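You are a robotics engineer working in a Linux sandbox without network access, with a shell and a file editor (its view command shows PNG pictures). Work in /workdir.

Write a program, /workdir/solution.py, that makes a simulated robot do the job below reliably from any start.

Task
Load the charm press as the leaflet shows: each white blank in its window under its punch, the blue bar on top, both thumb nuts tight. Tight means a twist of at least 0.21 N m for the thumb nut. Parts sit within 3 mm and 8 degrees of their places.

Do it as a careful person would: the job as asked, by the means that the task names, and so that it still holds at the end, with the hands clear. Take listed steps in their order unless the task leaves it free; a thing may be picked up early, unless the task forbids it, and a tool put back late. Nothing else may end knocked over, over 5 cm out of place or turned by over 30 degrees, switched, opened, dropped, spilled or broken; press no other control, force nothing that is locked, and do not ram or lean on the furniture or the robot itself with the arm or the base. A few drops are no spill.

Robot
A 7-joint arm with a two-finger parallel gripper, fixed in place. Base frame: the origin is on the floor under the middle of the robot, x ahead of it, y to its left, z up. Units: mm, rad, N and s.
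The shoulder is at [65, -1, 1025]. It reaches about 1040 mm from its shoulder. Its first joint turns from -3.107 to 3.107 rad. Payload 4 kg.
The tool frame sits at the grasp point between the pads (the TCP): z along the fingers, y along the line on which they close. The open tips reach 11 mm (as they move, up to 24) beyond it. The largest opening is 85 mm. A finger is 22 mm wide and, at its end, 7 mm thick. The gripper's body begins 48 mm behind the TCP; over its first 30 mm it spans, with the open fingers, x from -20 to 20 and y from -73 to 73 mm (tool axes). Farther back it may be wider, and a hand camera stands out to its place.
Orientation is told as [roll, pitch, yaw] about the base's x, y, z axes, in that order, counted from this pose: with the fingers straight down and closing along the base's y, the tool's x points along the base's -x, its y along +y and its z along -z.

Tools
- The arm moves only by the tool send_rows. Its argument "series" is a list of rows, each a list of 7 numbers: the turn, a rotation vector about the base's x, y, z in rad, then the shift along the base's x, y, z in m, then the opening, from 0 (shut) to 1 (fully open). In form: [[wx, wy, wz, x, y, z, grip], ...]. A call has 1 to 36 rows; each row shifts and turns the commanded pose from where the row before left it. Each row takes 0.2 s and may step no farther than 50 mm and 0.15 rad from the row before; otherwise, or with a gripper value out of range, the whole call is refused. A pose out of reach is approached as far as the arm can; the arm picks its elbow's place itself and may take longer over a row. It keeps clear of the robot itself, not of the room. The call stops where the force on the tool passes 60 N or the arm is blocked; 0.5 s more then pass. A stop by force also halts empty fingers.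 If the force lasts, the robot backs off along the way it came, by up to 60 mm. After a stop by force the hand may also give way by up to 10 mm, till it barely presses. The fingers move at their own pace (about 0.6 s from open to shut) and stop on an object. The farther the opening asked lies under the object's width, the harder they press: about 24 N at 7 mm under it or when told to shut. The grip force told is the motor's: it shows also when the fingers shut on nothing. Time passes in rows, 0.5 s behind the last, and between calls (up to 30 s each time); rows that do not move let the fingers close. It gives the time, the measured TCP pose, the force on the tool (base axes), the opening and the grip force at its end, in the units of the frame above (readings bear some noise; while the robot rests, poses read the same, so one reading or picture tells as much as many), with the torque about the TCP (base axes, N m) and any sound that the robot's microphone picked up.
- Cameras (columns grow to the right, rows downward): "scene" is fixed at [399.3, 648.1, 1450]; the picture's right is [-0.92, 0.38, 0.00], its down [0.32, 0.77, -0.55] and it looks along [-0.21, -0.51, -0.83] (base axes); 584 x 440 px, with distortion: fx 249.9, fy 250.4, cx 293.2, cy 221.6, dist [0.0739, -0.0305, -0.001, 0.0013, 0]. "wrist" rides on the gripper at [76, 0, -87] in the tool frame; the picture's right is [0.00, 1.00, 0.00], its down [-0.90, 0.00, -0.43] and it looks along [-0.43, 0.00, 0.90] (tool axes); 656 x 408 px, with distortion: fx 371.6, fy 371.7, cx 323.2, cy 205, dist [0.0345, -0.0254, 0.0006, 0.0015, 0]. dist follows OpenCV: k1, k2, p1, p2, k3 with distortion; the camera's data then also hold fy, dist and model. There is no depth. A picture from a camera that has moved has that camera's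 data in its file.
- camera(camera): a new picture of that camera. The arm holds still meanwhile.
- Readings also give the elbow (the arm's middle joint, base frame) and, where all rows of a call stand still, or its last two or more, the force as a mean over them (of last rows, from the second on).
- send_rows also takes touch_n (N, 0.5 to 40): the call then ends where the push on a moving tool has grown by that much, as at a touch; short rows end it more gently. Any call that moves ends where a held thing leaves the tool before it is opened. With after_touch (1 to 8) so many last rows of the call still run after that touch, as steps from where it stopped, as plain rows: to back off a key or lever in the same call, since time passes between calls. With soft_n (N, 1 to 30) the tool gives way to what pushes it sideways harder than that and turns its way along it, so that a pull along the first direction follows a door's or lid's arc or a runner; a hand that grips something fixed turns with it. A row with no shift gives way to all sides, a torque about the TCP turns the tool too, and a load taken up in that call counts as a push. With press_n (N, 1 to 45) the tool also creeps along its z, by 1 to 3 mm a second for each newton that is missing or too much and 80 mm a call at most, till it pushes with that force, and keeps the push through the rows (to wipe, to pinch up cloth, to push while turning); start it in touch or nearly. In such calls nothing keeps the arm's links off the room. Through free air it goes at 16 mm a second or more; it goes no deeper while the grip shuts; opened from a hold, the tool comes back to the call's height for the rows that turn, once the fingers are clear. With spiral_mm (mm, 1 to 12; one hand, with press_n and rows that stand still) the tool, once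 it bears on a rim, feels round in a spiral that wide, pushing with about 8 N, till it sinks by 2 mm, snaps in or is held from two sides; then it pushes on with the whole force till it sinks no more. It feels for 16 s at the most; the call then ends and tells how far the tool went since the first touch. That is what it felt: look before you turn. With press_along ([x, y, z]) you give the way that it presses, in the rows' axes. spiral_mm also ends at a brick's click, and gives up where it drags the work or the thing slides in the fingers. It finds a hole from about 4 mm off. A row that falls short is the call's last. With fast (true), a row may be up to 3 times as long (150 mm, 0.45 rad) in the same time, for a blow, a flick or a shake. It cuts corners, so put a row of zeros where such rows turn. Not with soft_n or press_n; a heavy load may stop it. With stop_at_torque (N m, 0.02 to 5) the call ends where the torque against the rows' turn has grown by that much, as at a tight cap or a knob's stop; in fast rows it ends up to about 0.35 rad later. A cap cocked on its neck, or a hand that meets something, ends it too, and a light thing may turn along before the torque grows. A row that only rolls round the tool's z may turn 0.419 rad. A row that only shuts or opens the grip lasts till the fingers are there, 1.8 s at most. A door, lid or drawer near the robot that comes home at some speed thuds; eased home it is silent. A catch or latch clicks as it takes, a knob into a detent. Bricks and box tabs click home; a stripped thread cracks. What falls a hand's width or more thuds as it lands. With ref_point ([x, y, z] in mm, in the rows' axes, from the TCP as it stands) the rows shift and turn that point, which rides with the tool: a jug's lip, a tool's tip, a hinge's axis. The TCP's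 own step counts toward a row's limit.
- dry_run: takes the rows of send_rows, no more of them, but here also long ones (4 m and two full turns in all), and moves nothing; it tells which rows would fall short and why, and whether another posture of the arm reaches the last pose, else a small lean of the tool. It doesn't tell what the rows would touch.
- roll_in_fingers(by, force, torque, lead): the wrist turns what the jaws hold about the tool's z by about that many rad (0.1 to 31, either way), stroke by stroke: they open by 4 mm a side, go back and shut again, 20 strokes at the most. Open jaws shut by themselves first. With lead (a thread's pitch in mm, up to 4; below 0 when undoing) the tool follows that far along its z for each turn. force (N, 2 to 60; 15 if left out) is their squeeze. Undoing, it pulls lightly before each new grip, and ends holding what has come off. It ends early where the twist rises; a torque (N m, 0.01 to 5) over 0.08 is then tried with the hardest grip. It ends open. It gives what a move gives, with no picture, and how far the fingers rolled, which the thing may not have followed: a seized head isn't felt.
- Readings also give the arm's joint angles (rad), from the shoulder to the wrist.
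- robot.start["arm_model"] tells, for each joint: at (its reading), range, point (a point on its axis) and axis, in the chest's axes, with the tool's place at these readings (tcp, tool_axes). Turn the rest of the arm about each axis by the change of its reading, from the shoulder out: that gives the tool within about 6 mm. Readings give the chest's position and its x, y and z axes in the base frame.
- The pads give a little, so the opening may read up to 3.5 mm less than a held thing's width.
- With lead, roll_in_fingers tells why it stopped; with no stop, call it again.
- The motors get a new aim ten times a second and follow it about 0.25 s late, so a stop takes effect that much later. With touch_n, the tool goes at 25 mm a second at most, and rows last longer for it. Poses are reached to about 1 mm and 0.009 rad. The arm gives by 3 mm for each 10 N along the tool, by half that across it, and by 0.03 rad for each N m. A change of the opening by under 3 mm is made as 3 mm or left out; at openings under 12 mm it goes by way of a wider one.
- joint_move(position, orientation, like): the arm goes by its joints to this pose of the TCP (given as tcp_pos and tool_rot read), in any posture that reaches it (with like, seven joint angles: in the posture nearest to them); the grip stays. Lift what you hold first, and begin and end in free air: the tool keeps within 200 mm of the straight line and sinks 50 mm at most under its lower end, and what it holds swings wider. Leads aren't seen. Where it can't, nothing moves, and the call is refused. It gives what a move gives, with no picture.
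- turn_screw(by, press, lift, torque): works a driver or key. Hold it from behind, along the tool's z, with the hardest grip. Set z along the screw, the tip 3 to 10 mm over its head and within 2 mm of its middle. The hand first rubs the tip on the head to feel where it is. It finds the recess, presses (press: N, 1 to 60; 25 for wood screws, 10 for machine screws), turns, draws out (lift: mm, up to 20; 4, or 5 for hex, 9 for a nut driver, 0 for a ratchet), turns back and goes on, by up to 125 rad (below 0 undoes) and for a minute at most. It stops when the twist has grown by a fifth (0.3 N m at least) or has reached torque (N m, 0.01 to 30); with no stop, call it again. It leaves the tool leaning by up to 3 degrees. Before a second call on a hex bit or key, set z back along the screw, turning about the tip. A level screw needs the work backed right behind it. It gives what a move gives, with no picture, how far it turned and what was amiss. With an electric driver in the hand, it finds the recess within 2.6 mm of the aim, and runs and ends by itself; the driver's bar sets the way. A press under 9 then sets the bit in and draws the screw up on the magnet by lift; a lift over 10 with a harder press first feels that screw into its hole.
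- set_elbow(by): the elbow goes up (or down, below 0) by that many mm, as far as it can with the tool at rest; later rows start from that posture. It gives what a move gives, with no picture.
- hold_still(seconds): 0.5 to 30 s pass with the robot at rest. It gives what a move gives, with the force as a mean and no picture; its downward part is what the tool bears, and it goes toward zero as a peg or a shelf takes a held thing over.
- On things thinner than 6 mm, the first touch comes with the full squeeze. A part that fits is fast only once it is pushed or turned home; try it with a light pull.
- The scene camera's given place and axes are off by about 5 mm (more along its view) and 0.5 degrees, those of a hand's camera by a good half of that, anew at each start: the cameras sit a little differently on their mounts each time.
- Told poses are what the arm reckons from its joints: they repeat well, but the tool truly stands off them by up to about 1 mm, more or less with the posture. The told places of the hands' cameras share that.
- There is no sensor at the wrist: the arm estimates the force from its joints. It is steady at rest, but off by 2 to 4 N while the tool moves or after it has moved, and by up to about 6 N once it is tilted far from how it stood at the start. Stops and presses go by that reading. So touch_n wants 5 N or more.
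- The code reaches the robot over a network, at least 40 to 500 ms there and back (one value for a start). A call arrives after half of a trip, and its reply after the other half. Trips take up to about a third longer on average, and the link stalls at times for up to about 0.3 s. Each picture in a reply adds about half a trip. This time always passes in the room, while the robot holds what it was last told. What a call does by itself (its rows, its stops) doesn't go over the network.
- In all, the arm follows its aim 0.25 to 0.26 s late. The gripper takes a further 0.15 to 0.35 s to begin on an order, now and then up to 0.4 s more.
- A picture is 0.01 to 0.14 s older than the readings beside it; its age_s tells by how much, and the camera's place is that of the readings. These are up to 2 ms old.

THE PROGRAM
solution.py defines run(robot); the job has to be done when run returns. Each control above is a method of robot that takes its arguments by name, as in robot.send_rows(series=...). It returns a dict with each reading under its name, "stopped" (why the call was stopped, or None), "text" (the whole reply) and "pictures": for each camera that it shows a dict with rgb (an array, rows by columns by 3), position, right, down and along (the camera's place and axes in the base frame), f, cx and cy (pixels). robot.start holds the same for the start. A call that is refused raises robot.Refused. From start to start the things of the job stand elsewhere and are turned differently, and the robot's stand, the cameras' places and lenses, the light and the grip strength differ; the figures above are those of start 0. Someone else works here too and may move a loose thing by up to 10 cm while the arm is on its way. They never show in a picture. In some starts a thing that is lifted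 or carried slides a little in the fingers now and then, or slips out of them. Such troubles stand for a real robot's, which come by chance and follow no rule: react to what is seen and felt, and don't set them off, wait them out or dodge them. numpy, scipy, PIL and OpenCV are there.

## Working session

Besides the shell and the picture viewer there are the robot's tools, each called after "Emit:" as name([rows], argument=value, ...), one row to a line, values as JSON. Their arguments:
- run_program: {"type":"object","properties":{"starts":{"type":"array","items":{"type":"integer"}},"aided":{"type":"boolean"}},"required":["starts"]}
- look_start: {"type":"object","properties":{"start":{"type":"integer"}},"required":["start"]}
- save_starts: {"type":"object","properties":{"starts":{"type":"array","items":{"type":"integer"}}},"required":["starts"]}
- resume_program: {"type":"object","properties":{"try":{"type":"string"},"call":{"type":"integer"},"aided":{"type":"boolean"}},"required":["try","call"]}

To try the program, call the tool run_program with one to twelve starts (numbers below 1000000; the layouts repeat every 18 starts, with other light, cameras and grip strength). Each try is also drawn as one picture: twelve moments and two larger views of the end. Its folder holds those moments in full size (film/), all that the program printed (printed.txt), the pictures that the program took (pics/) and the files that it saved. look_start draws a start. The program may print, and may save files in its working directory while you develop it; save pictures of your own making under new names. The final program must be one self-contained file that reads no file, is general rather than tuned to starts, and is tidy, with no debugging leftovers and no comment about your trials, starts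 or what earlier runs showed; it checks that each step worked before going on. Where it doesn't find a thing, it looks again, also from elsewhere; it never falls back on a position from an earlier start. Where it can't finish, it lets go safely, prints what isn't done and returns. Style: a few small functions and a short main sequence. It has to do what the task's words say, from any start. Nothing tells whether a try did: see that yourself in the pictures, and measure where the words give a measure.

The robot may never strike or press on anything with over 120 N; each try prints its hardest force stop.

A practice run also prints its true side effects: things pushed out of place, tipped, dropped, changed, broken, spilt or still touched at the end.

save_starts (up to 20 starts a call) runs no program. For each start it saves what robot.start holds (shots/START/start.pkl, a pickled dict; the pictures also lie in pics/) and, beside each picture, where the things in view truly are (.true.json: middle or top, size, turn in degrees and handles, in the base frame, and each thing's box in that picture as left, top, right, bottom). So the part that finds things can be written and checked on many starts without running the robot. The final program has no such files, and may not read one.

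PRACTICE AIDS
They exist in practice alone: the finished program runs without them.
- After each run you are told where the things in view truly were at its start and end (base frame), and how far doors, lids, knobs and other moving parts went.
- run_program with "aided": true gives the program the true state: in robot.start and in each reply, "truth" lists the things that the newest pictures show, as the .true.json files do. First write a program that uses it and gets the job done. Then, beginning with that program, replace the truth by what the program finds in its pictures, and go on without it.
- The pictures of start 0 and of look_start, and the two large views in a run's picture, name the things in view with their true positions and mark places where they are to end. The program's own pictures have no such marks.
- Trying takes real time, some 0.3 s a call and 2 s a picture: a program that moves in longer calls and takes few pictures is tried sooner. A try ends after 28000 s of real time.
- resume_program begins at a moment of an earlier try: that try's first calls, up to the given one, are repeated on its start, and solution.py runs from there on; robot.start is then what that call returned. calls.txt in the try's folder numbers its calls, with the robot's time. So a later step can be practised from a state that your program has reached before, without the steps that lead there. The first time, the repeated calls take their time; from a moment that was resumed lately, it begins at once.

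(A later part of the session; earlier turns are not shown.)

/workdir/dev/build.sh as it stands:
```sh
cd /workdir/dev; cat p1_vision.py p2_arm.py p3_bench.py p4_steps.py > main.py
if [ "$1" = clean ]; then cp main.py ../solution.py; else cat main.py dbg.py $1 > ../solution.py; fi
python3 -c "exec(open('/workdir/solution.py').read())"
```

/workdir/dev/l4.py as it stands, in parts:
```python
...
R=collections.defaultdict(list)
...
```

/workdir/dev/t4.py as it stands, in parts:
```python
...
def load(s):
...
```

```bash
cd /workdir/dev; cat p4_steps.py
```

```text
# ---------------------------------------------------------------- picking

def top_of(name, pose):
    """A solid spot on the part's top."""
    return pose @ flat(0, -21 if name == "die plate" else 0, SHAPES[name].height)


def slide(bench, part, shift):
    """Draw a part over the table under the shut fingertips."""
    arm = bench.arm
    if abs(bench.feel(top_of(part.name, part.pose)) - part.pose[2, 3] - SHAPES[part.name].height) > 4:
        raise Trouble(f"the fingertips missed the {part.name}")
    arm.creep(flat(*shift) @ arm.tool, 4, press_n=10, press_along=[0, 0, -1])
    bench.loose = [other._replace(pose=flat(*shift) @ part.pose) if other is part else other for other in bench.loose]


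def favouring(options, grasp):
    """The grasps with those of this one's turn made cheaper, so that the hand does not waver between two."""
    return [option._replace(cost=option.cost - 2 * alike(option.hold, grasp.hold, np.inf)) for option in options]


def approach(bench, name, seat):
    """Bring the open hand over the part, as a picture from there shows it. Returns the part and the grasp."""
    arm, options, view = bench.arm, grasps(bench, name, seat), None
    for _ in range(12):
        part = bench.locate(name)
        grasp = best_grasp(bench, options, part, part.pose)
        tool = grasp.tool if grasp else flat(*part.pose[:3, 3], bench.sideways(part.pose)) @ flat(-30) @ DOWN
        tool = leaned(raised(tool, bench.table + TRAVEL - tool[2, 3]))
        seen_now = part.view is view
        if seen_now and grasp and alike(tool, arm.tool, 25):
            return part, grasp
        if seen_now and not grasp and norm(tool[:2, 3] - arm.tool[:2, 3]) < 70:
            slide(bench, part, way_out(bench, options, part))
            view = None
            continue
        if seen_now and grasp:
            options = favouring(options, grasp)
        arm.rise(bench.table + TRAVEL)
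        arm.opening = OPEN
        view = bench.picture(tool)
        bench.update(view)
    raise Trouble(f"the {name} does not show clearly")


class Load:
    """A part in the fingers; `hold` is the tool's pose in the part's frame."""

    def __init__(self, view, name, grasp):
        self.name, self.shape, self.sort = name, SHAPES[name], name.split()[1]
        self.grasp, self.hold = grasp, grasp.hold
        slack = (2, 2, 0.5, 0.01, 0, 0.1) if self.shape.long else (2, 2, 0, 0, 0, 0.1)
        pose, self.support = self.best_fit(view, (-2.5, 0, 2.5), (0,), slack, (10, 6, 4, 3, 2, 2))
        self.hold = inv(pose) @ view.tool
        if self.support < 0.3 or self.shape.long and (self.support < 0.45 or ends_shown(view, self.shape, pose) < 0.2):
            raise Trouble(f"the {name} does not lie where it was seen")

    def best_fit(self, view, shifts, pitches, slack, radii):
        """The best of the fits that start from these slides of the part between the pads."""
        starts = [view.tool @ flat(x) @ about_tips((0, pitch, 0)) @ inv(self.hold) for pitch in pitches for x in shifts]
        return max((fit(view, self.shape, start, slack, radii) for start in starts), key=lambda option: option[1])

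    def follow(self, view):
        """See whether the part has slid in the fingers, and where to."""
        before = view.tool @ inv(self.hold)
        pose, support = fit(view, self.shape, before, (0.5, 0.5, 0, 0, 0, 0.02), (4, 3, 2, 2))
        if norm(pose[:3, 3] - before[:3, 3]) > 0.6 or support < max(0.75 * self.support, 0.4):
            slack = (2, 2, 1, 0.05, 0.05, 0.05)
            slid = self.best_fit(view, np.arange(-7.5, 8, 2.5), (0, -0.1, 0.1), slack, (8, 5, 3, 2, 2))
            if slid[1] > support + 0.12:
                pose, support = slid
        if support < 0.35:
            raise Trouble(f"the {self.name} sits askew in the fingers")
        self.hold, self.support = inv(pose) @ view.tool, support
        view.hide_shape(self.shape, pose)


def pick(bench, name, seat):
    """Take the part off the table."""
    arm = bench.arm
    part, grasp = approach(bench, name, seat)
    bench.grasp, arm.opening = grasp, grasp.opening
    bench.tried.append(grasp.tool)
    arm.move(leaned(raised(grasp.tool, 32)))
    if not arm.creep(grasp.tool, 4, touch_n=8):
        raise Trouble(f"the fingers met something on the way down to the {name}")
    arm.grip(0)
    if abs(arm.width - grasp.width) > 4:
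        arm.grip(grasp.opening)
        raise Trouble(f"the fingers missed the {name}")
    arm.held_width = arm.width
    bench.loose = [other for other in bench.loose if other is not part]
    load = Load(bench.picture(), name, grasp)
    arm.move(leaned(raised(grasp.tool, 25)))
    load.follow(bench.picture())
    return load


def put_back(bench):
    """Set what the fingers hold down where it was taken, and lift the hand clear."""
    arm, grasp = bench.arm, bench.grasp
    if arm.held_width:
        if not alike(arm.tool, grasp.tool, 5):
            arm.rise(bench.table + TRAVEL)
            bench.go(raised(grasp.tool, bench.table + TRAVEL - grasp.tool[2, 3]))
        arm.creep(grasp.tool, 4, touch_n=25)
        arm.grip(grasp.opening)
    arm.rise(bench.table + TRAVEL)


# ---------------------------------------------------------------- placing

# How far over its seat each sort of part first meets the press.
ENTRY = {"pad": 7, "plate": POST_TOP - 24, "blank": 14, "punch": 5, "bar": POST_TOP - 55, "nut": POST_TOP - 74}


def frame_in(bench, view, sort, frame):
    """The pose of the press by this picture: by the die plate for what goes into its windows, else by the base."""
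    shape, height = (SHAPES["die plate"], 24) if sort in ("blank", "punch") else (BASE, 0)
    for other, pose in bench.fixed():
        if pose[2, 3] + other.height > bench.table + height + shape.height + 3:
            view.hide_shape(other, pose)
    return fit(view, shape, raised(frame, height), (0.7, 0.7, 0, 0, 0, 0.003), (4, 3, 2, 2))[0] @ flat(z=-height)


def line_up(bench, load, seat):
    """Bring the part just over its seat, by pictures that show both. Returns the seat's pose."""
    frame = dict(bench.placed)["die plate"] @ flat(z=-24) if load.sort in ("blank", "punch") else bench.press
    for gap, aside in ((18, 15 * (load.sort == "plate")), (5, 0)):
        view = bench.picture(raised(frame @ seat @ flat(y=aside) @ load.hold, ENTRY[load.sort] + gap))
        load.follow(view)
        frame = frame_in(bench, view, load.sort, frame)
    bench.arm.move(raised(frame @ seat @ load.hold, ENTRY[load.sort] + 3))
    return frame @ seat


def insert(bench, load, goal):
    """Lower the part as far as it or the fingers can go, feeling round for the way in if it catches."""
    arm, tool = bench.arm, goal @ load.hold
    if load.sort == "blank":
        tool = raised(tool, goal[2, 3] + ENTRY["blank"] + tip_reach(arm.width) - tool[2, 3])
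    arm.creep(raised(tool, -6), 2.5 if ENTRY[load.sort] > 20 else 1.5, touch_n=9)
    for options in ({}, {"spiral_mm": 3}):
        if arm.tool[2, 3] - tool[2, 3] > 1.5:
            arm.press(12, **options)
    if arm.tool[2, 3] - tool[2, 3] > 2:
        raise Trouble(f"the {load.name} does not go in")


def stands_proud(bench, name, pose, yaw, allowed):
    """By how much the part's top is felt to stand higher than at this pose; felt twice if that is not allowed."""
    top = top_of(name, flat(*pose[:3, 3], yaw) @ flat(0, 13) if name == "thumb nut" else pose)
    proud = bench.feel(top, yaw) - top[2, 3]
    return proud if proud < allowed else bench.feel(top, yaw) - top[2, 3]


def check_seated(bench, load, seat):
    """Check by eye and by touch that the part has come to rest in its seat, and note where it is."""
    arm, goal, allowed = bench.arm, bench.press @ seat, 6.5 if load.sort == "blank" else 1.8
    tool = flat(*(goal @ load.hold)[:2, 3], bench.table + TRAVEL, lean_and_yaw(goal @ load.hold)[1]) @ DOWN
    arm.rise(bench.table + TRAVEL)
    arm.opening = OPEN
    pose, _ = fit(bench.picture(tool), load.shape, goal, (1.5, 1.5, 0, 0, 0, 0.03), (5, 3, 2, 2))
    proud = stands_proud(bench, load.name, pose, arm.yaw, allowed)
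    if proud > allowed:
        bench.loose.append(Sighting(1, load.name, raised(pose, proud), None))
    if not -2.5 < proud <= allowed:
        raise Trouble(f"the {load.name} is not in its seat")
    bench.placed.append((load.name, pose))
    bench.wanted[load.name] -= 1


def install(bench, name, seat):
    """Fetch a part and seat it. One that slips may have fallen into its seat, so that is checked all the same."""
    put_back(bench)
    load = pick(bench, name, seat)
    seat = seat @ flat(yaw=load.grasp.turn)
    try:
        insert(bench, load, line_up(bench, load, seat))
        bench.arm.grip(bench.arm.width + 10)
    except Slip:
        print(f"The {name} slipped out of the fingers.")
    check_seated(bench, load, seat)


# ---------------------------------------------------------------- the nuts

NUT_SEAT, NUT_WIDTH, PITCH, TIGHT = 67, 29, 1.25, 0.21


def straddle(bench, nut, turn):
    """Bring the open fingers down round the nut, with the wrist at this turn. Returns the tool's pose."""
    tool = flat(*nut[:3, 3], heading(nut) - pi + turn) @ flat(z=4 + tip_reach(NUT_WIDTH)) @ DOWN
    bench.arm.opening = NUT_WIDTH + 17
    bench.go(raised(tool, 22))
    if not bench.arm.creep(tool, 3, touch_n=8):
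        raise Trouble("the fingers met something on the way down to a thumb nut")
    return tool


def run_down(bench, nut):
    """Roll the nut down its thread till it just meets the bar. Returns its pose there."""
    arm, seat, yaw = bench.arm, flat(*nut[:2, 3], bench.table + NUT_SEAT), heading(nut) - pi
    gap = stands_proud(bench, "thumb nut", raised(seat, 4), yaw, 6) + 4
    if 1.5 < gap < 10:
        straddle(bench, raised(seat, gap), 0)
        left, stopped = (gap - 0.6) / PITCH * 2 * pi, False
        while left > 0.5 and not stopped:
            arm.note(arm.robot.roll_in_fingers(by=float(min(left, 30)), force=15, torque=2 * TIGHT, lead=PITCH))
            left, stopped = left - max(arm.reading["fingers rolled"], 0.5), arm.reading["stopped"]
        arm.rise(bench.table + TRAVEL)
        gap = stands_proud(bench, "thumb nut", seat, yaw, 1.5)
    if abs(gap) > 1.5:
        raise Trouble("a thumb nut has not run down its thread")
    return seat


def twist_withstood(bench, nut):
    """Give the nut one stroke with the hardest grip. If it ends by standing still, so that the jaws are
    forced apart by its corners, return the twist that this took (N m); else 0."""
    arm, readings = bench.arm, []
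    straddle(bench, nut, 1.3)
    at_rest = arm.reading["moment"][2]
    arm.grip(0)
    for turns in [[-0.13] * 10] + [[-0.1]] * 13:
        arm.send([(0, 0, turn, 0, 0, 0) for turn in turns])
        readings.append((arm.width, arm.reading["moment"][2]))
    arm.grip(NUT_WIDTH + 17)
    widths, moments = np.transpose(readings)
    twist = np.sort(moments)[-2] - (at_rest + arm.reading["moment"][2]) / 2
    return twist if (widths - np.minimum.accumulate(widths)).max() > 0.95 else 0


def tighten(bench, nuts):
    """Turn the nuts by turns, so that the bar stays level, till both are found tight one after the other."""
    twists = [0]
    for nut in nuts * 6:
        twists.append(twist_withstood(bench, nut))
        if min(twists[-2:]) > TIGHT:
            return twists[-2:]
    raise Trouble("a thumb nut does not come tight")


# ---------------------------------------------------------------- the job

def stand_clear(bench):
    """Leave nothing in the fingers, and lift the hand off the work."""
    try:
        persist(put_back, bench)
        bench.arm.rise(bench.table + 200)
    except (Trouble, bench.arm.robot.Refused) as trouble:
        print(f"The hand is not clear, as {trouble}.")


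def run(robot):
    bench = Bench(Arm(robot))
    try:
        persist(bench.find_press)
        for name, seat in SEATS:
            persist(install, bench, name, seat)
        nuts = [persist(run_down, bench, pose) for name, pose in bench.placed if name == "thumb nut"]
        twists = persist(tighten, bench, nuts)
        print("The press is loaded; its thumb nuts withstand {:.2f} and {:.2f} N m.".format(*twists))
    except (Trouble, robot.Refused) as trouble:
        undone = [f"seating the {name}" for name in bench.wanted.elements()] + ["tightening the thumb nuts"]
        print(f"Stopped, as {trouble}. Not done: {', '.join(undone)}.")
    stand_clear(bench)
```

```bash
cd /workdir/dev; export OMP_NUM_THREADS=1; sh build.sh clean; wc -l ../solution.py; grep -n "open(\|pickle\|imwrite\|truth" ../solution.py | head; python3 -m pyflakes ../solution.py 2>&1 | head; awk 'length>120' ../solution.py | head -3; cp ../solution.py keep_clean_020.py; ls /workdir
```

```text
1107 ../solution.py
python3.13: No module named pyflakes
dev
pics
runs
shots
solution.py
start0
```

Emit:
run_program(starts=[65,66,67,68,69,70,71,72,73,74,75,76])

```text
start 65: the program ran to its end; ended at 1120 s after 433 calls; force stops 0; side effects: none; picture: runs/020_start65/film.png
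truly, at the start (base frame, mm): anvil pad middle [619.0, 327.0, 741.0], turned -83.0 degrees; die plate middle [723.0, 250.0, 742.0], turned -84.0 degrees; heart blank middle [527.0, 416.0, 739.0], turned -29.0 degrees; heart punch middle [775.0, -105.0, 746.0], turned 170.0 degrees; bear blank middle [480.0, 346.0, 739.0], turned -153.0 degrees; bear punch middle [513.0, -115.0, 746.0], turned -146.0 degrees; star blank middle [527.0, 193.0, 739.0], turned -92.0 degrees; star punch middle [467.0, 11.0, 746.0], turned -59.0 degrees; clamp bar middle [698.0, 19.0, 741.0], turned 85.0 degrees; thumb nut middle [722.0, -222.0, 742.0], turned -150.0 degrees; thumb nut middle [692.0, -166.0, 742.0], turned -136.0 degrees; bear ear middle [503.0, 535.0, 745.0], turned -90.0 degrees; bear ear middle [503.0, 600.0, 745.0], turned -90.0 degrees
truly, at the end (base frame, mm): die plate middle [614.0, 100.0, 766.0], turned -90.0 degrees; heart punch middle [613.0, 151.0, 779.0], turned -90.0 degrees; bear punch middle [615.0, 100.0, 779.0], turned -90.0 degrees; star punch middle [615.0, 51.0, 779.0], turned -18.0 degrees; clamp bar middle [614.0, 100.0, 796.0], turned -90.0 degrees; thumb nut middle [613.0, 189.0, 809.0], turned -117.0 degrees; thumb nut middle [613.0, 11.0, 808.0], turned 145.0 degrees; leaflet middle [889.0, 215.0, 868.0], turned -87.0 degrees
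Trying again, as the fingers missed the bear punch.
The press is loaded; its thumb nuts withstand 0.84 and 0.62 N m.

start 66: the program ran to its end; ended at 962 s after 423 calls; force stops 0; side effects: none; picture: runs/020_start66/film.png
truly, at the start (base frame, mm): anvil pad middle [651.0, 443.0, 741.0], turned -13.0 degrees; die plate middle [675.0, 314.0, 742.0], turned -172.0 degrees; heart blank middle [508.0, 34.0, 739.0], turned -5.0 degrees; heart punch middle [613.0, -128.0, 746.0], turned 133.0 degrees; bear blank middle [520.0, 283.0, 739.0], turned 148.0 degrees; bear punch middle [473.0, -230.0, 746.0], turned -111.0 degrees; star blank middle [490.0, 205.0, 739.0], turned -75.0 degrees; star punch middle [513.0, -62.0, 746.0], turned 83.0 degrees; clamp bar middle [756.0, 0.0, 741.0], turned -89.0 degrees; thumb nut middle [502.0, -158.0, 742.0], turned -174.0 degrees; thumb nut middle [729.0, 153.0, 742.0], turned -68.0 degrees
truly, at the end (base frame, mm): die plate middle [614.0, 100.0, 766.0], turned -90.0 degrees; bear punch middle [615.0, 100.0, 779.0], turned -90.0 degrees; star punch middle [613.0, 48.0, 779.0], turned 126.0 degrees; clamp bar middle [613.0, 100.0, 796.0], turned -90.0 degrees; thumb nut middle [613.0, 189.0, 809.0], turned -146.0 degrees; thumb nut middle [613.0, 11.0, 809.0], turned -87.0 degrees; leaflet middle [911.0, 133.0, 868.0], turned -90.0 degrees
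The press is loaded; its thumb nuts withstand 0.37 and 0.34 N m.

start 67: the program ran to its end; ended at 1040 s after 423 calls; force stops 0; side effects: none; picture: runs/020_start67/film.png
truly, at the start (base frame, mm): anvil pad middle [499.0, 471.0, 741.0], turned 30.0 degrees; die plate middle [737.0, 314.0, 742.0], turned -89.0 degrees; heart blank middle [615.0, 452.0, 739.0], turned 3.0 degrees; heart punch middle [455.0, 256.0, 746.0], turned 7.0 degrees; bear blank middle [499.0, 199.0, 739.0], turned -12.0 degrees; bear punch middle [641.0, -137.0, 746.0], turned -87.0 degrees; star blank middle [520.0, 364.0, 739.0], turned -87.0 degrees; star punch middle [434.0, 55.0, 746.0], turned 36.0 degrees; clamp bar middle [676.0, 7.0, 741.0], turned -57.0 degrees; thumb nut middle [517.0, -29.0, 742.0], turned 133.0 degrees; thumb nut middle [693.0, 143.0, 742.0], turned -174.0 degrees
truly, at the end (base frame, mm): anvil pad middle [614.0, 250.0, 753.0], turned 90.0 degrees; die plate middle [614.0, 250.0, 766.0], turned -90.0 degrees; bear punch middle [615.0, 250.0, 779.0], turned -90.0 degrees; star punch middle [613.0, 200.0, 779.0], turned 54.0 degrees; clamp bar middle [613.0, 250.0, 796.0], turned -90.0 degrees; thumb nut middle [613.0, 339.0, 809.0], turned 144.0 degrees; thumb nut middle [613.0, 161.0, 808.0], turned 154.0 degrees; leaflet middle [934.0, 177.0, 868.0], turned -80.0 degrees
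The press is loaded; its thumb nuts withstand 0.42 and 0.28 N m.

start 68: the program ran to its end; ended at 1033 s after 423 calls; force stops 0; side effects: none; picture: runs/020_start68/film.png
truly, at the start (base frame, mm): anvil pad middle [602.0, 496.0, 741.0], turned -164.0 degrees; die plate middle [753.0, 235.0, 742.0], turned -79.0 degrees; heart blank middle [643.0, 380.0, 739.0], turned -151.0 degrees; heart punch middle [491.0, 201.0, 746.0], turned -145.0 degrees; bear blank middle [563.0, 384.0, 739.0], turned 38.0 degrees; bear punch middle [564.0, 195.0, 746.0], turned -45.0 degrees; star blank middle [569.0, 305.0, 739.0], turned -107.0 degrees; star punch middle [506.0, 34.0, 746.0], turned 18.0 degrees; clamp bar middle [697.0, -120.0, 741.0], turned 28.0 degrees; thumb nut middle [604.0, -14.0, 742.0], turned -128.0 degrees; thumb nut middle [563.0, 110.0, 742.0], turned -66.0 degrees
truly, at the end (base frame, mm): anvil pad middle [664.0, 150.0, 753.0], turned 90.0 degrees; die plate middle [663.0, 150.0, 766.0], turned -90.0 degrees; bear punch middle [665.0, 149.0, 779.0], turned -90.0 degrees; star punch middle [662.0, 100.0, 779.0], turned 54.0 degrees; clamp bar middle [664.0, 150.0, 796.0], turned -90.0 degrees; thumb nut middle [663.0, 239.0, 809.0], turned -123.0 degrees; thumb nut middle [663.0, 61.0, 809.0], turned -83.0 degrees; leaflet middle [973.0, 155.0, 868.0], turned -102.0 degrees
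The press is loaded; its thumb nuts withstand 0.33 and 0.41 N m.

start 69: the program ran to its end; ended at 959 s after 403 calls; force stops 0; side effects: none; picture: runs/020_start69/film.png
truly, at the start (base frame, mm): anvil pad middle [512.0, 379.0, 741.0], turned -86.0 degrees; die plate middle [602.0, 246.0, 742.0], turned -99.0 degrees; heart blank middle [421.0, 346.0, 739.0], turned -76.0 degrees; heart punch middle [408.0, -85.0, 746.0], turned -76.0 degrees; bear blank middle [461.0, 536.0, 739.0], turned 11.0 degrees; bear punch middle [434.0, 33.0, 746.0], turned 82.0 degrees; star blank middle [334.0, 243.0, 739.0], turned -89.0 degrees; star punch middle [421.0, 214.0, 746.0], turned -11.0 degrees; clamp bar middle [638.0, -88.0, 741.0], turned 82.0 degrees; thumb nut middle [358.0, 183.0, 742.0], turned 11.0 degrees; thumb nut middle [361.0, 95.0, 742.0], turned -156.0 degrees
truly, at the end (base frame, mm): die plate middle [513.0, 150.0, 766.0], turned -90.0 degrees; heart punch middle [512.0, 200.0, 779.0], turned -91.0 degrees; bear blank middle [514.0, 150.0, 763.0], turned -90.0 degrees; bear punch middle [514.0, 150.0, 779.0], turned -89.0 degrees; clamp bar middle [513.0, 150.0, 796.0], turned -90.0 degrees; thumb nut middle [513.0, 61.0, 809.0], turned -12.0 degrees; thumb nut middle [513.0, 239.0, 809.0], turned 168.0 degrees; leaflet middle [823.0, 50.0, 868.0], turned -96.0 degrees; party hat middle [508.0, 585.0, 753.0], turned -90.0 degrees; bear ear middle [403.0, 585.0, 745.0], turned -90.0 degrees
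The press is loaded; its thumb nuts withstand 0.45 and 0.31 N m.

start 70: the program ran to its end; ended at 1070 s after 423 calls; force stops 0; side effects: none; picture: runs/020_start70/film.png
truly, at the start (base frame, mm): anvil pad middle [538.0, 383.0, 741.0], turned 47.0 degrees; die plate middle [699.0, 334.0, 742.0], turned -106.0 degrees; heart blank middle [482.0, 501.0, 739.0], turned 176.0 degrees; heart punch middle [442.0, 9.0, 746.0], turned -173.0 degrees; bear blank middle [466.0, 169.0, 739.0], turned 169.0 degrees; bear punch middle [515.0, -34.0, 746.0], turned 41.0 degrees; star blank middle [409.0, 250.0, 739.0], turned -83.0 degrees; star punch middle [637.0, 37.0, 746.0], turned 56.0 degrees; clamp bar middle [710.0, 81.0, 741.0], turned -86.0 degrees; thumb nut middle [627.0, 135.0, 742.0], turned 143.0 degrees; thumb nut middle [419.0, -120.0, 742.0], turned 36.0 degrees
truly, at the end (base frame, mm): die plate middle [563.0, 150.0, 766.0], turned -90.0 degrees; bear punch middle [565.0, 150.0, 779.0], turned -90.0 degrees; star punch middle [562.0, 98.0, 779.0], turned 126.0 degrees; clamp bar middle [564.0, 150.0, 796.0], turned -90.0 degrees; thumb nut middle [563.0, 61.0, 808.0], turned 99.0 degrees; thumb nut middle [563.0, 239.0, 809.0], turned 33.0 degrees; leaflet middle [887.0, 63.0, 868.0], turned -84.0 degrees
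The press is loaded; its thumb nuts withstand 0.57 and 0.62 N m.

start 71: the program ran to its end; ended at 1083 s after 423 calls; force stops 0; side effects: none; picture: runs/020_start71/film.png
truly, at the start (base frame, mm): anvil pad middle [507.0, 388.0, 741.0], turned -129.0 degrees; die plate middle [676.0, 221.0, 742.0], turned -78.0 degrees; heart blank middle [618.0, 452.0, 739.0], turned 135.0 degrees; heart punch middle [438.0, 140.0, 746.0], turned 62.0 degrees; bear blank middle [398.0, 333.0, 739.0], turned -68.0 degrees; bear punch middle [659.0, 57.0, 746.0], turned 138.0 degrees; star blank middle [421.0, 254.0, 739.0], turned -79.0 degrees; star punch middle [527.0, -165.0, 746.0], turned -152.0 degrees; clamp bar middle [647.0, -119.0, 741.0], turned 92.0 degrees; thumb nut middle [516.0, -61.0, 742.0], turned 23.0 degrees; thumb nut middle [370.0, 49.0, 742.0], turned 71.0 degrees
truly, at the end (base frame, mm): die plate middle [564.0, 150.0, 766.0], turned -90.0 degrees; bear punch middle [565.0, 150.0, 779.0], turned -90.0 degrees; star punch middle [566.0, 99.0, 779.0], turned -90.0 degrees; clamp bar middle [564.0, 150.0, 796.0], turned -90.0 degrees; thumb nut middle [563.0, 61.0, 808.0], turned -30.0 degrees; thumb nut middle [563.0, 239.0, 809.0], turned 78.0 degrees; leaflet middle [881.0, 112.0, 868.0], turned -91.0 degrees
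The press is loaded; its thumb nuts withstand 0.36 and 0.29 N m.

start 72: the program ran to its end; ended at 1042 s after 427 calls; force stops 0; side effects: none; picture: runs/020_start72/film.png
truly, at the start (base frame, mm): anvil pad middle [576.0, 518.0, 741.0], turned 170.0 degrees; die plate middle [719.0, 295.0, 742.0], turned 98.0 degrees; heart blank middle [453.0, 486.0, 739.0], turned -124.0 degrees; heart punch middle [574.0, -103.0, 746.0], turned 42.0 degrees; bear blank middle [438.0, 194.0, 739.0], turned -77.0 degrees; bear punch middle [592.0, 11.0, 746.0], turned -51.0 degrees; star blank middle [617.0, 353.0, 739.0], turned -57.0 degrees; star punch middle [460.0, 76.0, 746.0], turned -176.0 degrees; clamp bar middle [665.0, -38.0, 741.0], turned -86.0 degrees; thumb nut middle [482.0, -37.0, 742.0], turned -138.0 degrees; thumb nut middle [544.0, 139.0, 742.0], turned -104.0 degrees
truly, at the end (base frame, mm): anvil pad middle [614.0, 200.0, 753.0], turned 90.0 degrees; die plate middle [613.0, 200.0, 766.0], turned -90.0 degrees; bear punch middle [615.0, 201.0, 779.0], turned -90.0 degrees; star punch middle [615.0, 148.0, 779.0], turned -162.0 degrees; clamp bar middle [613.0, 200.0, 796.0], turned -90.0 degrees; thumb nut middle [613.0, 289.0, 809.0], turned -135.0 degrees; thumb nut middle [613.0, 111.0, 808.0], turned -169.0 degrees; leaflet middle [935.0, 175.0, 868.0], turned -90.0 degrees
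The press is loaded; its thumb nuts withstand 0.60 and 0.74 N m.

start 73: the program ran to its end; ended at 1130 s after 450 calls; force stops 0; side effects: none; picture: runs/020_start73/film.png
truly, at the start (base frame, mm): anvil pad middle [708.0, 279.0, 741.0], turned -97.0 degrees; die plate middle [788.0, 79.0, 742.0], turned -66.0 degrees; heart blank middle [529.0, 14.0, 739.0], turned -125.0 degrees; heart punch middle [804.0, -69.0, 746.0], turned -178.0 degrees; bear blank middle [520.0, 274.0, 739.0], turned -3.0 degrees; bear punch middle [531.0, -82.0, 746.0], turned 166.0 degrees; star blank middle [589.0, 102.0, 739.0], turned -59.0 degrees; star punch middle [544.0, -190.0, 746.0], turned 166.0 degrees; clamp bar middle [760.0, -191.0, 741.0], turned -163.0 degrees; thumb nut middle [635.0, -275.0, 742.0], turned -98.0 degrees; thumb nut middle [594.0, 0.0, 742.0], turned 100.0 degrees
truly, at the end (base frame, mm): anvil pad middle [663.0, 50.0, 753.0], turned -90.0 degrees; die plate middle [663.0, 50.0, 766.0], turned -90.0 degrees; heart punch middle [663.0, 101.0, 779.0], turned -91.0 degrees; bear blank middle [665.0, 50.0, 763.0], turned -90.0 degrees; bear punch middle [665.0, 50.0, 779.0], turned -90.0 degrees; star punch middle [666.0, -1.0, 779.0], turned -90.0 degrees; clamp bar middle [663.0, 50.0, 796.0], turned -90.0 degrees; thumb nut middle [663.0, 139.0, 809.0], turned -98.0 degrees; thumb nut middle [663.0, -39.0, 809.0], turned 69.0 degrees; leaflet middle [995.0, 8.0, 868.0], turned -86.0 degrees; party hat middle [658.0, 485.0, 753.0], turned -90.0 degrees; bear ear middle [553.0, 485.0, 745.0], turned -90.0 degrees
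The press is loaded; its thumb nuts withstand 0.43 and 0.35 N m.

start 74: the program ran to its end; ended at 1065 s after 429 calls; force stops 0; side effects: none; picture: runs/020_start74/film.png
truly, at the start (base frame, mm): anvil pad middle [584.0, 442.0, 741.0], turned -6.0 degrees; die plate middle [649.0, 241.0, 742.0], turned -83.0 degrees; heart blank middle [434.0, 412.0, 739.0], turned -2.0 degrees; heart punch middle [469.0, 123.0, 746.0], turned -167.0 degrees; bear blank middle [502.0, 48.0, 739.0], turned 149.0 degrees; bear punch middle [449.0, 205.0, 746.0], turned -123.0 degrees; star blank middle [467.0, 281.0, 739.0], turned -120.0 degrees; star punch middle [523.0, -80.0, 746.0], turned -44.0 degrees; clamp bar middle [674.0, 14.0, 741.0], turned 113.0 degrees; thumb nut middle [410.0, -62.0, 742.0], turned 50.0 degrees; thumb nut middle [634.0, -128.0, 742.0], turned 110.0 degrees
truly, at the end (base frame, mm): die plate middle [563.0, 200.0, 766.0], turned -90.0 degrees; bear punch middle [565.0, 200.0, 779.0], turned -90.0 degrees; star punch middle [565.0, 151.0, 779.0], turned -18.0 degrees; clamp bar middle [563.0, 200.0, 796.0], turned -90.0 degrees; thumb nut middle [563.0, 111.0, 808.0], turned -27.0 degrees; thumb nut middle [563.0, 289.0, 809.0], turned 117.0 degrees; leaflet middle [856.0, 274.0, 868.0], turned -94.0 degrees
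Trying again, as the fingers missed the star punch.
The press is loaded; its thumb nuts withstand 0.55 and 0.38 N m.

start 75: the program ran to its end; ended at 1005 s after 440 calls; force stops 0; side effects: none; picture: runs/020_start75/film.png
truly, at the start (base frame, mm): anvil pad middle [530.0, 437.0, 741.0], turned 49.0 degrees; die plate middle [695.0, 256.0, 742.0], turned -81.0 degrees; heart blank middle [461.0, 205.0, 739.0], turned -146.0 degrees; heart punch middle [573.0, -84.0, 746.0], turned 113.0 degrees; bear blank middle [539.0, 192.0, 739.0], turned -45.0 degrees; bear punch middle [523.0, 40.0, 746.0], turned -135.0 degrees; star blank middle [536.0, 272.0, 739.0], turned -102.0 degrees; star punch middle [505.0, 123.0, 746.0], turned 100.0 degrees; clamp bar middle [745.0, 15.0, 741.0], turned -90.0 degrees; thumb nut middle [572.0, -236.0, 742.0], turned -177.0 degrees; thumb nut middle [585.0, -145.0, 742.0], turned 78.0 degrees
truly, at the end (base frame, mm): anvil pad middle [614.0, 150.0, 753.0], turned 90.0 degrees; die plate middle [613.0, 150.0, 766.0], turned -90.0 degrees; bear punch middle [615.0, 150.0, 779.0], turned -90.0 degrees; star punch middle [613.0, 98.0, 779.0], turned 126.0 degrees; clamp bar middle [613.0, 150.0, 796.0], turned -90.0 degrees; thumb nut middle [613.0, 239.0, 809.0], turned -169.0 degrees; thumb nut middle [613.0, 61.0, 808.0], turned 37.0 degrees; leaflet middle [916.0, 207.0, 868.0], turned -98.0 degrees
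Trying again, as the fingers missed the anvil pad.
The press is loaded; its thumb nuts withstand 0.75 and 0.64 N m.

start 76: the program ran to its end; ended at 1090 s after 433 calls; force stops 0; side effects: none; picture: runs/020_start76/film.png
truly, at the start (base frame, mm): anvil pad middle [600.0, 346.0, 741.0], turned 12.0 degrees; die plate middle [792.0, 241.0, 742.0], turned -84.0 degrees; heart blank middle [523.0, 429.0, 739.0], turned 108.0 degrees; heart punch middle [755.0, 89.0, 746.0], turned -62.0 degrees; bear blank middle [581.0, 146.0, 739.0], turned -137.0 degrees; bear punch middle [543.0, -321.0, 746.0], turned -153.0 degrees; star blank middle [503.0, 170.0, 739.0], turned -87.0 degrees; star punch middle [496.0, -146.0, 746.0], turned 17.0 degrees; clamp bar middle [702.0, -104.0, 741.0], turned 169.0 degrees; thumb nut middle [559.0, -141.0, 742.0], turned -84.0 degrees; thumb nut middle [654.0, -227.0, 742.0], turned -119.0 degrees
truly, at the end (base frame, mm): anvil pad middle [664.0, 100.0, 753.0], turned 90.0 degrees; die plate middle [664.0, 100.0, 766.0], turned -90.0 degrees; heart punch middle [663.0, 151.0, 779.0], turned -90.0 degrees; bear punch middle [665.0, 100.0, 779.0], turned -90.0 degrees; star punch middle [663.0, 50.0, 779.0], turned 54.0 degrees; clamp bar middle [663.0, 100.0, 796.0], turned -90.0 degrees; thumb nut middle [663.0, 11.0, 808.0], turned -156.0 degrees; thumb nut middle [663.0, 189.0, 809.0], turned -109.0 degrees; leaflet middle [996.0, 93.0, 868.0], turned -101.0 degrees
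The press is loaded; its thumb nuts withstand 0.51 and 0.70 N m.
```

View /workdir/runs/020_start75/film.png

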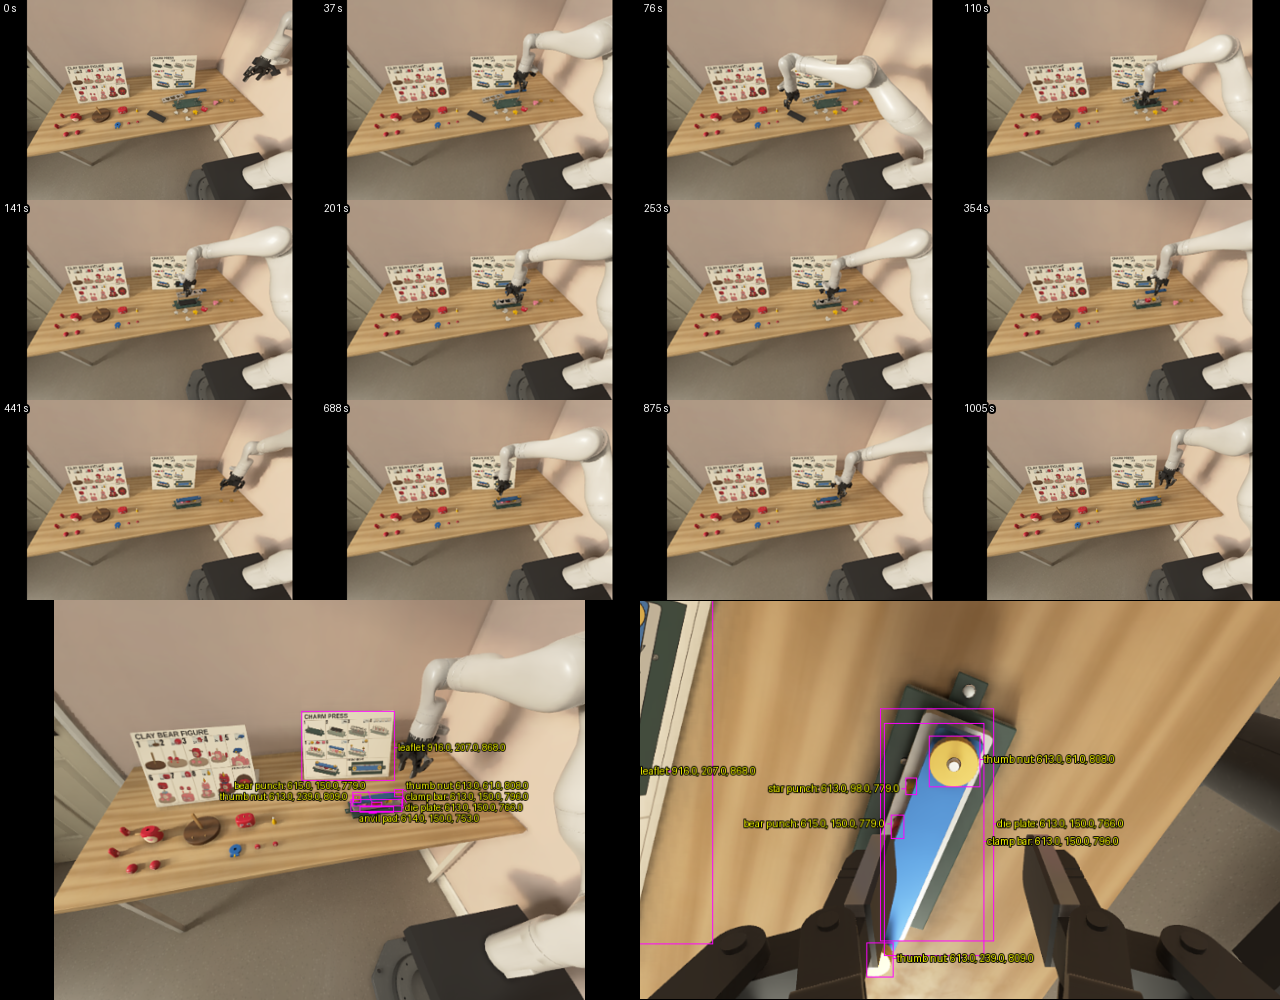

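```bash
cd /workdir/runs; ls 020_start75 020_start75/film | head -40; ls 020_start75/pics | tail -5; for s in 65 74 75; do echo == $s; cat 020_start$s/printed.txt; done
```

```text
020_start75:
calls.txt
film
film.png
pics
printed.txt
solution.py

020_start75/film:
00_0s.png
01_37s.png
02_76s.png
03_110s.png
04_141s.png
05_201s.png
06_253s.png
07_354s.png
08_441s.png
09_688s.png
10_875s.png
11_1005s.png
339_wrist.png
341_wrist.json
341_wrist.png
350_wrist.json
350_wrist.png
== 65
Trying again, as the fingers missed the bear punch.
The press is loaded; its thumb nuts withstand 0.84 and 0.62 N m.
== 74
Trying again, as the fingers missed the star punch.
The press is loaded; its thumb nuts withstand 0.55 and 0.38 N m.
== 75
Trying again, as the fingers missed the anvil pad.
The press is loaded; its thumb nuts withstand 0.75 and 0.64 N m.
```

```bash
cd /workdir/runs; export OMP_NUM_THREADS=1; cat ../dev/show.py | head -30; sed -n 1,6p 020_start66/calls.txt | cut -c1-200; ls 020_start66/pics | grep png | tr '\n' ' '; echo; ls 020_start75/pics | grep png | tr '\n' ' '
```

```text
import sys,pickle,glob
exec(open('/workdir/dev/main.py').read())
from lib import save
def P6(p): return np.r_[p[:3,3],np.degrees(Rotation.from_matrix(p[:3,:3]).as_rotvec())].round(1)
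np.set_printoptions(precision=2,suppress=True,linewidth=170)
def dump(run): return pickle.load(open(f'/workdir/runs/{run}/dump.pkl','rb'))
def view_of(D,n,seat=None):
    v=D['views'][n]; V=View(v['pic']); V.camera=V.camera@(D['seat'] if seat is None else seat); V.hide_fingers(v['width']); V.balance(D['wood']); V.rgb=v['pic']['rgb']; V.width=v['width']; return V
def draw(V,items,k=2,crop=None,label=''):
    im=cv2.resize(V.rgb,None,fx=k,fy=k,interpolation=cv2.INTER_CUBIC)
    for sh,p,col in items:
        pts,_,_=V.shape_edges(sh,p)
        for u in V.project(apply(p,pts)): cv2.circle(im,tuple(np.int32(((u+.5)*k-.5)*16)),8,col,-1,cv2.LINE_AA,4)
    if crop: im=im[int(crop[1]*k):int(crop[3]*k),int(crop[0]*k):int(crop[2]*k)].copy()
    cv2.putText(im,label,(4,16),0,.55,(0,255,255),2); return im
def grid(ims,c,name='a'):
    ims=list(ims)
    while len(ims)%c: ims.append(ims[0]*0)
    save(name,np.vstack([np.hstack(ims[i:i+c]) for i in range(0,len(ims),c)]))
if __name__=='__main__':
    D=dump(sys.argv[1]); k=float(sys.argv[2]); c=int(sys.argv[3]); crop=eval(sys.argv[4]); ims=[]
    for n in map(int,sys.argv[5:]):
        V=view_of(D,n); ims.append(draw(V,[(SHAPES.get(f[2][0],BASE),f[4],(0,255,0) if f[1] in('follow','__init__','<genexpr>','held_pose') else (0,255,255)) for f in D['fits'] if f[0]==n and f[2]],k,crop,str(n)))
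    grid(ims,c)
1 8.3 s joint_move
2 9.1 s send_rows
3 12.1 s send_rows
4 12.2 s camera
5 14.7 s send_rows
6 14.8 s camera
000_scene.png 000_wrist.png 005_wrist.png 008_wrist.png 010_wrist.png 013_wrist.png 016_wrist.png 020_wrist.png 024_wrist.png 038_wrist.png 043_wrist.png 046_wrist.png 051_wrist.png 053_wrist.png 060_wrist.png 068_wrist.png 073_wrist.png 075_wrist.png 080_wrist.png 082_wrist.png 090_wrist.png 097_wrist.png 102_wrist.png 104_wrist.png 109_wrist.png 111_wrist.png 118_wrist.png 125_wrist.png 129_wrist.png 131_wrist.png 136_wrist.png 138_wrist.png 147_wrist.png 154_wrist.png 158_wrist.png 160_wrist.png 165_wrist.png 167_wrist.png 173_wrist.png 180_wrist.png 184_wrist.png 187_wrist.png 191_wrist.png 193_wrist.png 200_wrist.png 206_wrist.png 211_wrist.png 213_wrist.png 217_wrist.png 219_wrist.png 225_wrist.png 232_wrist.png 236_wrist.png 238_wrist.png 243_wrist.png 245_wrist.png 251_wrist.png 258_wrist.png 262_wrist.png 264_wrist.png 269_wrist.png 271_wrist.png 277_wrist.png 284_wrist.png 288_wrist.png 290_wrist.png 294_wrist.png 296_wrist.png 303_wrist.png 309_wrist.png 313_wrist.png 315_wrist.png 319_wrist.png 322_wrist.png 330_wrist.png 
000_scene.png 000_wrist.png 005_wrist.png 008_wrist.png 010_wrist.png 013_wrist.png 016_wrist.png 020_wrist.png 024_wrist.png 037_wrist.png 046_wrist.png 048_wrist.png 053_wrist.png 056_wrist.png 061_wrist.png 063_wrist.png 070_wrist.png 079_wrist.png 084_wrist.png 086_wrist.png 091_wrist.png 093_wrist.png 100_wrist.png 107_wrist.png 112_wrist.png 114_wrist.png 119_wrist.png 121_wrist.png 128_wrist.png 135_wrist.png 146_wrist.png 150_wrist.png 152_wrist.png 157_wrist.png 159_wrist.png 165_wrist.png 172_wrist.png 177_wrist.png 179_wrist.png 183_wrist.png 185_wrist.png 193_wrist.png 200_wrist.png 204_wrist.png 206_wrist.png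 210_wrist.png 212_wrist.png 220_wrist.png 226_wrist.png 231_wrist.png 233_wrist.png 237_wrist.png 239_wrist.png 246_wrist.png 252_wrist.png 257_wrist.png 259_wrist.png 263_wrist.png 265_wrist.png 272_wrist.png 278_wrist.png 282_wrist.png 284_wrist.png 289_wrist.png 291_wrist.png 297_wrist.png 304_wrist.png 308_wrist.png 310_wrist.png 314_wrist.png 316_wrist.png 322_wrist.png 329_wrist.png 333_wrist.png 335_wrist.png 339_wrist.png 341_wrist.png 350_wrist.png 
```

```bash
cd /workdir/runs; export OMP_NUM_THREADS=1; cat > ../dev/z1.py <<'E'
import glob,json,cv2,numpy as np,sys
press={65:(614,100),66:(614,100),67:(614,250),68:(664,150),69:(513,150),70:(564,150),71:(564,150),72:(614,200),73:(663,50),74:(563,200),75:(614,150),76:(664,100)}
def top(f,c,z):
    j=json.load(open(f[:-4]+'.json')); im=cv2.imread(f)
    u,v=np.meshgrid(np.arange(-110,110,.7),np.arange(-40,40,.7))
    P=np.dstack([c[0]-v,c[1]-u,0*u+z])-j['position']
    L=P@np.array([j['right'],j['down'],j['along']]).T
    x=L[...,0]/L[...,2]*j['f']+j['cx']; y=L[...,1]/L[...,2]*j['fy']+j['cy']
    return cv2.remap(im,np.float32(x),np.float32(y),cv2.INTER_LINEAR)
rows=[]
for s,c in press.items():
    fs=sorted(glob.glob(f'020_start{s}/pics/*wrist.png'))
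    # pictures taken over the press with open jaws come last in each run of pictures over the press
    def near(f):
        j=json.load(open(f[:-4]+'.json')); p=np.array(j['position']); R=np.array([j['right'],j['down'],j['along']]).T
        import scipy.spatial.transform as T
        M=T.Rotation.from_rotvec((-0.3490,-0.3490,1.5427)).as_matrix()
        t=p-R@M.T@np.array([76.27,0,-85.83]); return t
    ts=[near(f) for f in fs]
    chk=[f for f,t,t0 in zip(fs[1:],ts[1:],ts) if abs(t[2]-873)<4 and np.linalg.norm(t[:2]-t0[:2])<8 and t0[2]<860 and abs(t[0]-c[0])<15 and abs(t[1]-c[1])<100]
    print(s,len(chk))
    a,b=top(chk[4],c,770),top(chk[7],c,788)
    cv2.putText(a,str(s),(3,14),0,.5,(0,255,255),2); rows.append(np.hstack([a,b]))
cv2.imwrite('/workdir/pics/z1.png',np.vstack([np.hstack(rows[i:i+2]) for i in range(0,12,2)]))
E
python3 ../dev/z1.py | tr '\n' ';'
```

```text
65 11;66 11;67 11;68 11;69 11;70 11;71 11;72 11;73 11;74 11;75 11;76 11;
```

View /workdir/pics/z1.png

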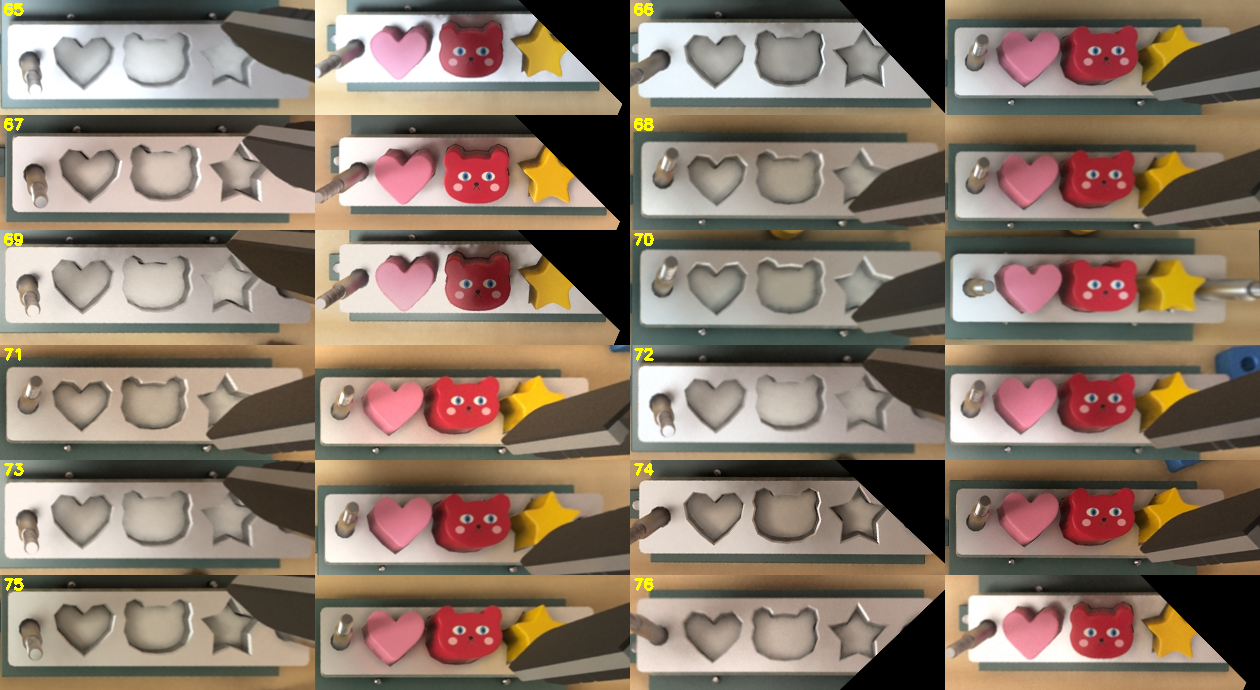

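```bash
cd /workdir/runs; export OMP_NUM_THREADS=1; cat > ../dev/z2.py <<'E'
import glob,json,cv2,numpy as np
from scipy.spatial.transform import Rotation
M=Rotation.from_rotvec((-0.3490,-0.3490,1.5427)).as_matrix()
def tool(f):
    j=json.load(open(f[:-4]+'.json')); R=np.array([j['right'],j['down'],j['along']]).T
    return np.array(j['position'])-R@M.T@np.array([76.27,0,-85.83])
def top(f,c,z):
    j=json.load(open(f[:-4]+'.json')); im=cv2.imread(f)
    u,v=np.meshgrid(np.arange(-140,140,.9),np.arange(-140,140,.9))
    P=np.dstack([c[0]-v,c[1]-u,0*u+z])-j['position']
    L=P@np.array([j['right'],j['down'],j['along']]).T
    x=L[...,0]/L[...,2]*j['f']+j['cx']; y=L[...,1]/L[...,2]*j['fy']+j['cy']
    o=cv2.remap(im,np.float32(x),np.float32(y),cv2.INTER_LINEAR)
    cv2.drawMarker(o,(o.shape[1]//2,o.shape[0]//2),(0,255,0),0,12,1)
    cv2.putText(o,f[9:11]+' '+f[-13:-10],(3,14),0,.5,(0,255,255),2); return o
rows=[]
for s,c,z in ((65,(513,-115),755),(74,(523,-80),755),(75,(530,437),745)):
    fs=sorted(glob.glob(f'020_start{s}/pics/*wrist.png'))[8:]
    ts=[tool(f) for f in fs]
    idx=[i for i,t in enumerate(ts) if np.linalg.norm(t[:2]-c)<60 and t[2]>860]
    print(s,[(fs[i][-13:-10],ts[i].round()) for i in range(idx[0],idx[0]+4)])
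    rows.append(np.hstack([top(fs[i],c,z) for i in range(idx[0],idx[0]+3)]))
cv2.imwrite('/workdir/pics/z2.png',np.vstack(rows))
E
python3 ../dev/z2.py
```

```text
65 [('179', array([ 515., -119.,  873.])), ('186', array([ 515., -119.,  873.])), ('188', array([ 481., -175.,  873.])), ('193', array([ 480., -175.,  765.]))]
74 [('203', array([523., -81., 874.])), ('211', array([522., -81., 873.])), ('213', array([598., -37., 874.])), ('217', array([599., -38., 767.]))]
75 [('037', array([551., 460., 872.])), ('046', array([552., 459., 873.])), ('048', array([616., 424., 873.])), ('053', array([616., 425., 758.]))]
```

View /workdir/pics/z2.png

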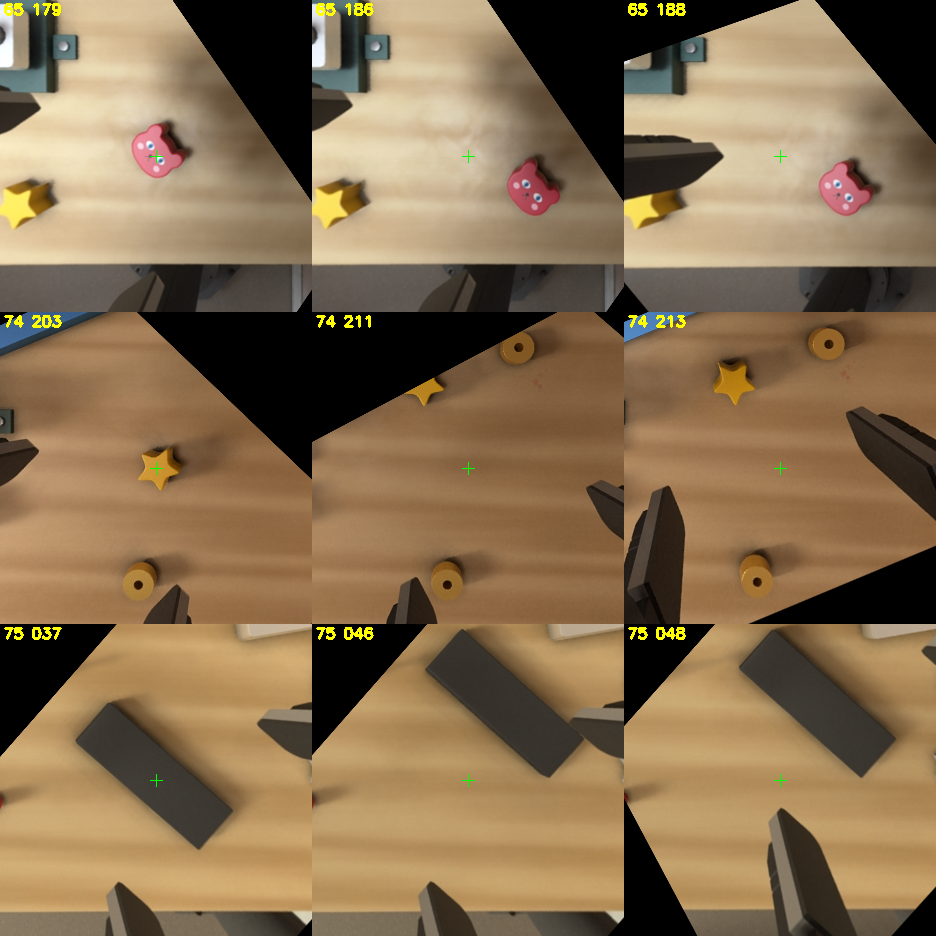

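```bash
cd /workdir; cmp solution.py runs/020_start76/solution.py && echo same; grep -n "^import\|^from" solution.py
```

```text
same
6:from collections import Counter, namedtuple
8:import cv2
9:import numpy as np
10:from numpy import pi
11:from numpy.linalg import inv, norm
12:from scipy.optimize import least_squares
13:from scipy.spatial.transform import Rotation
```

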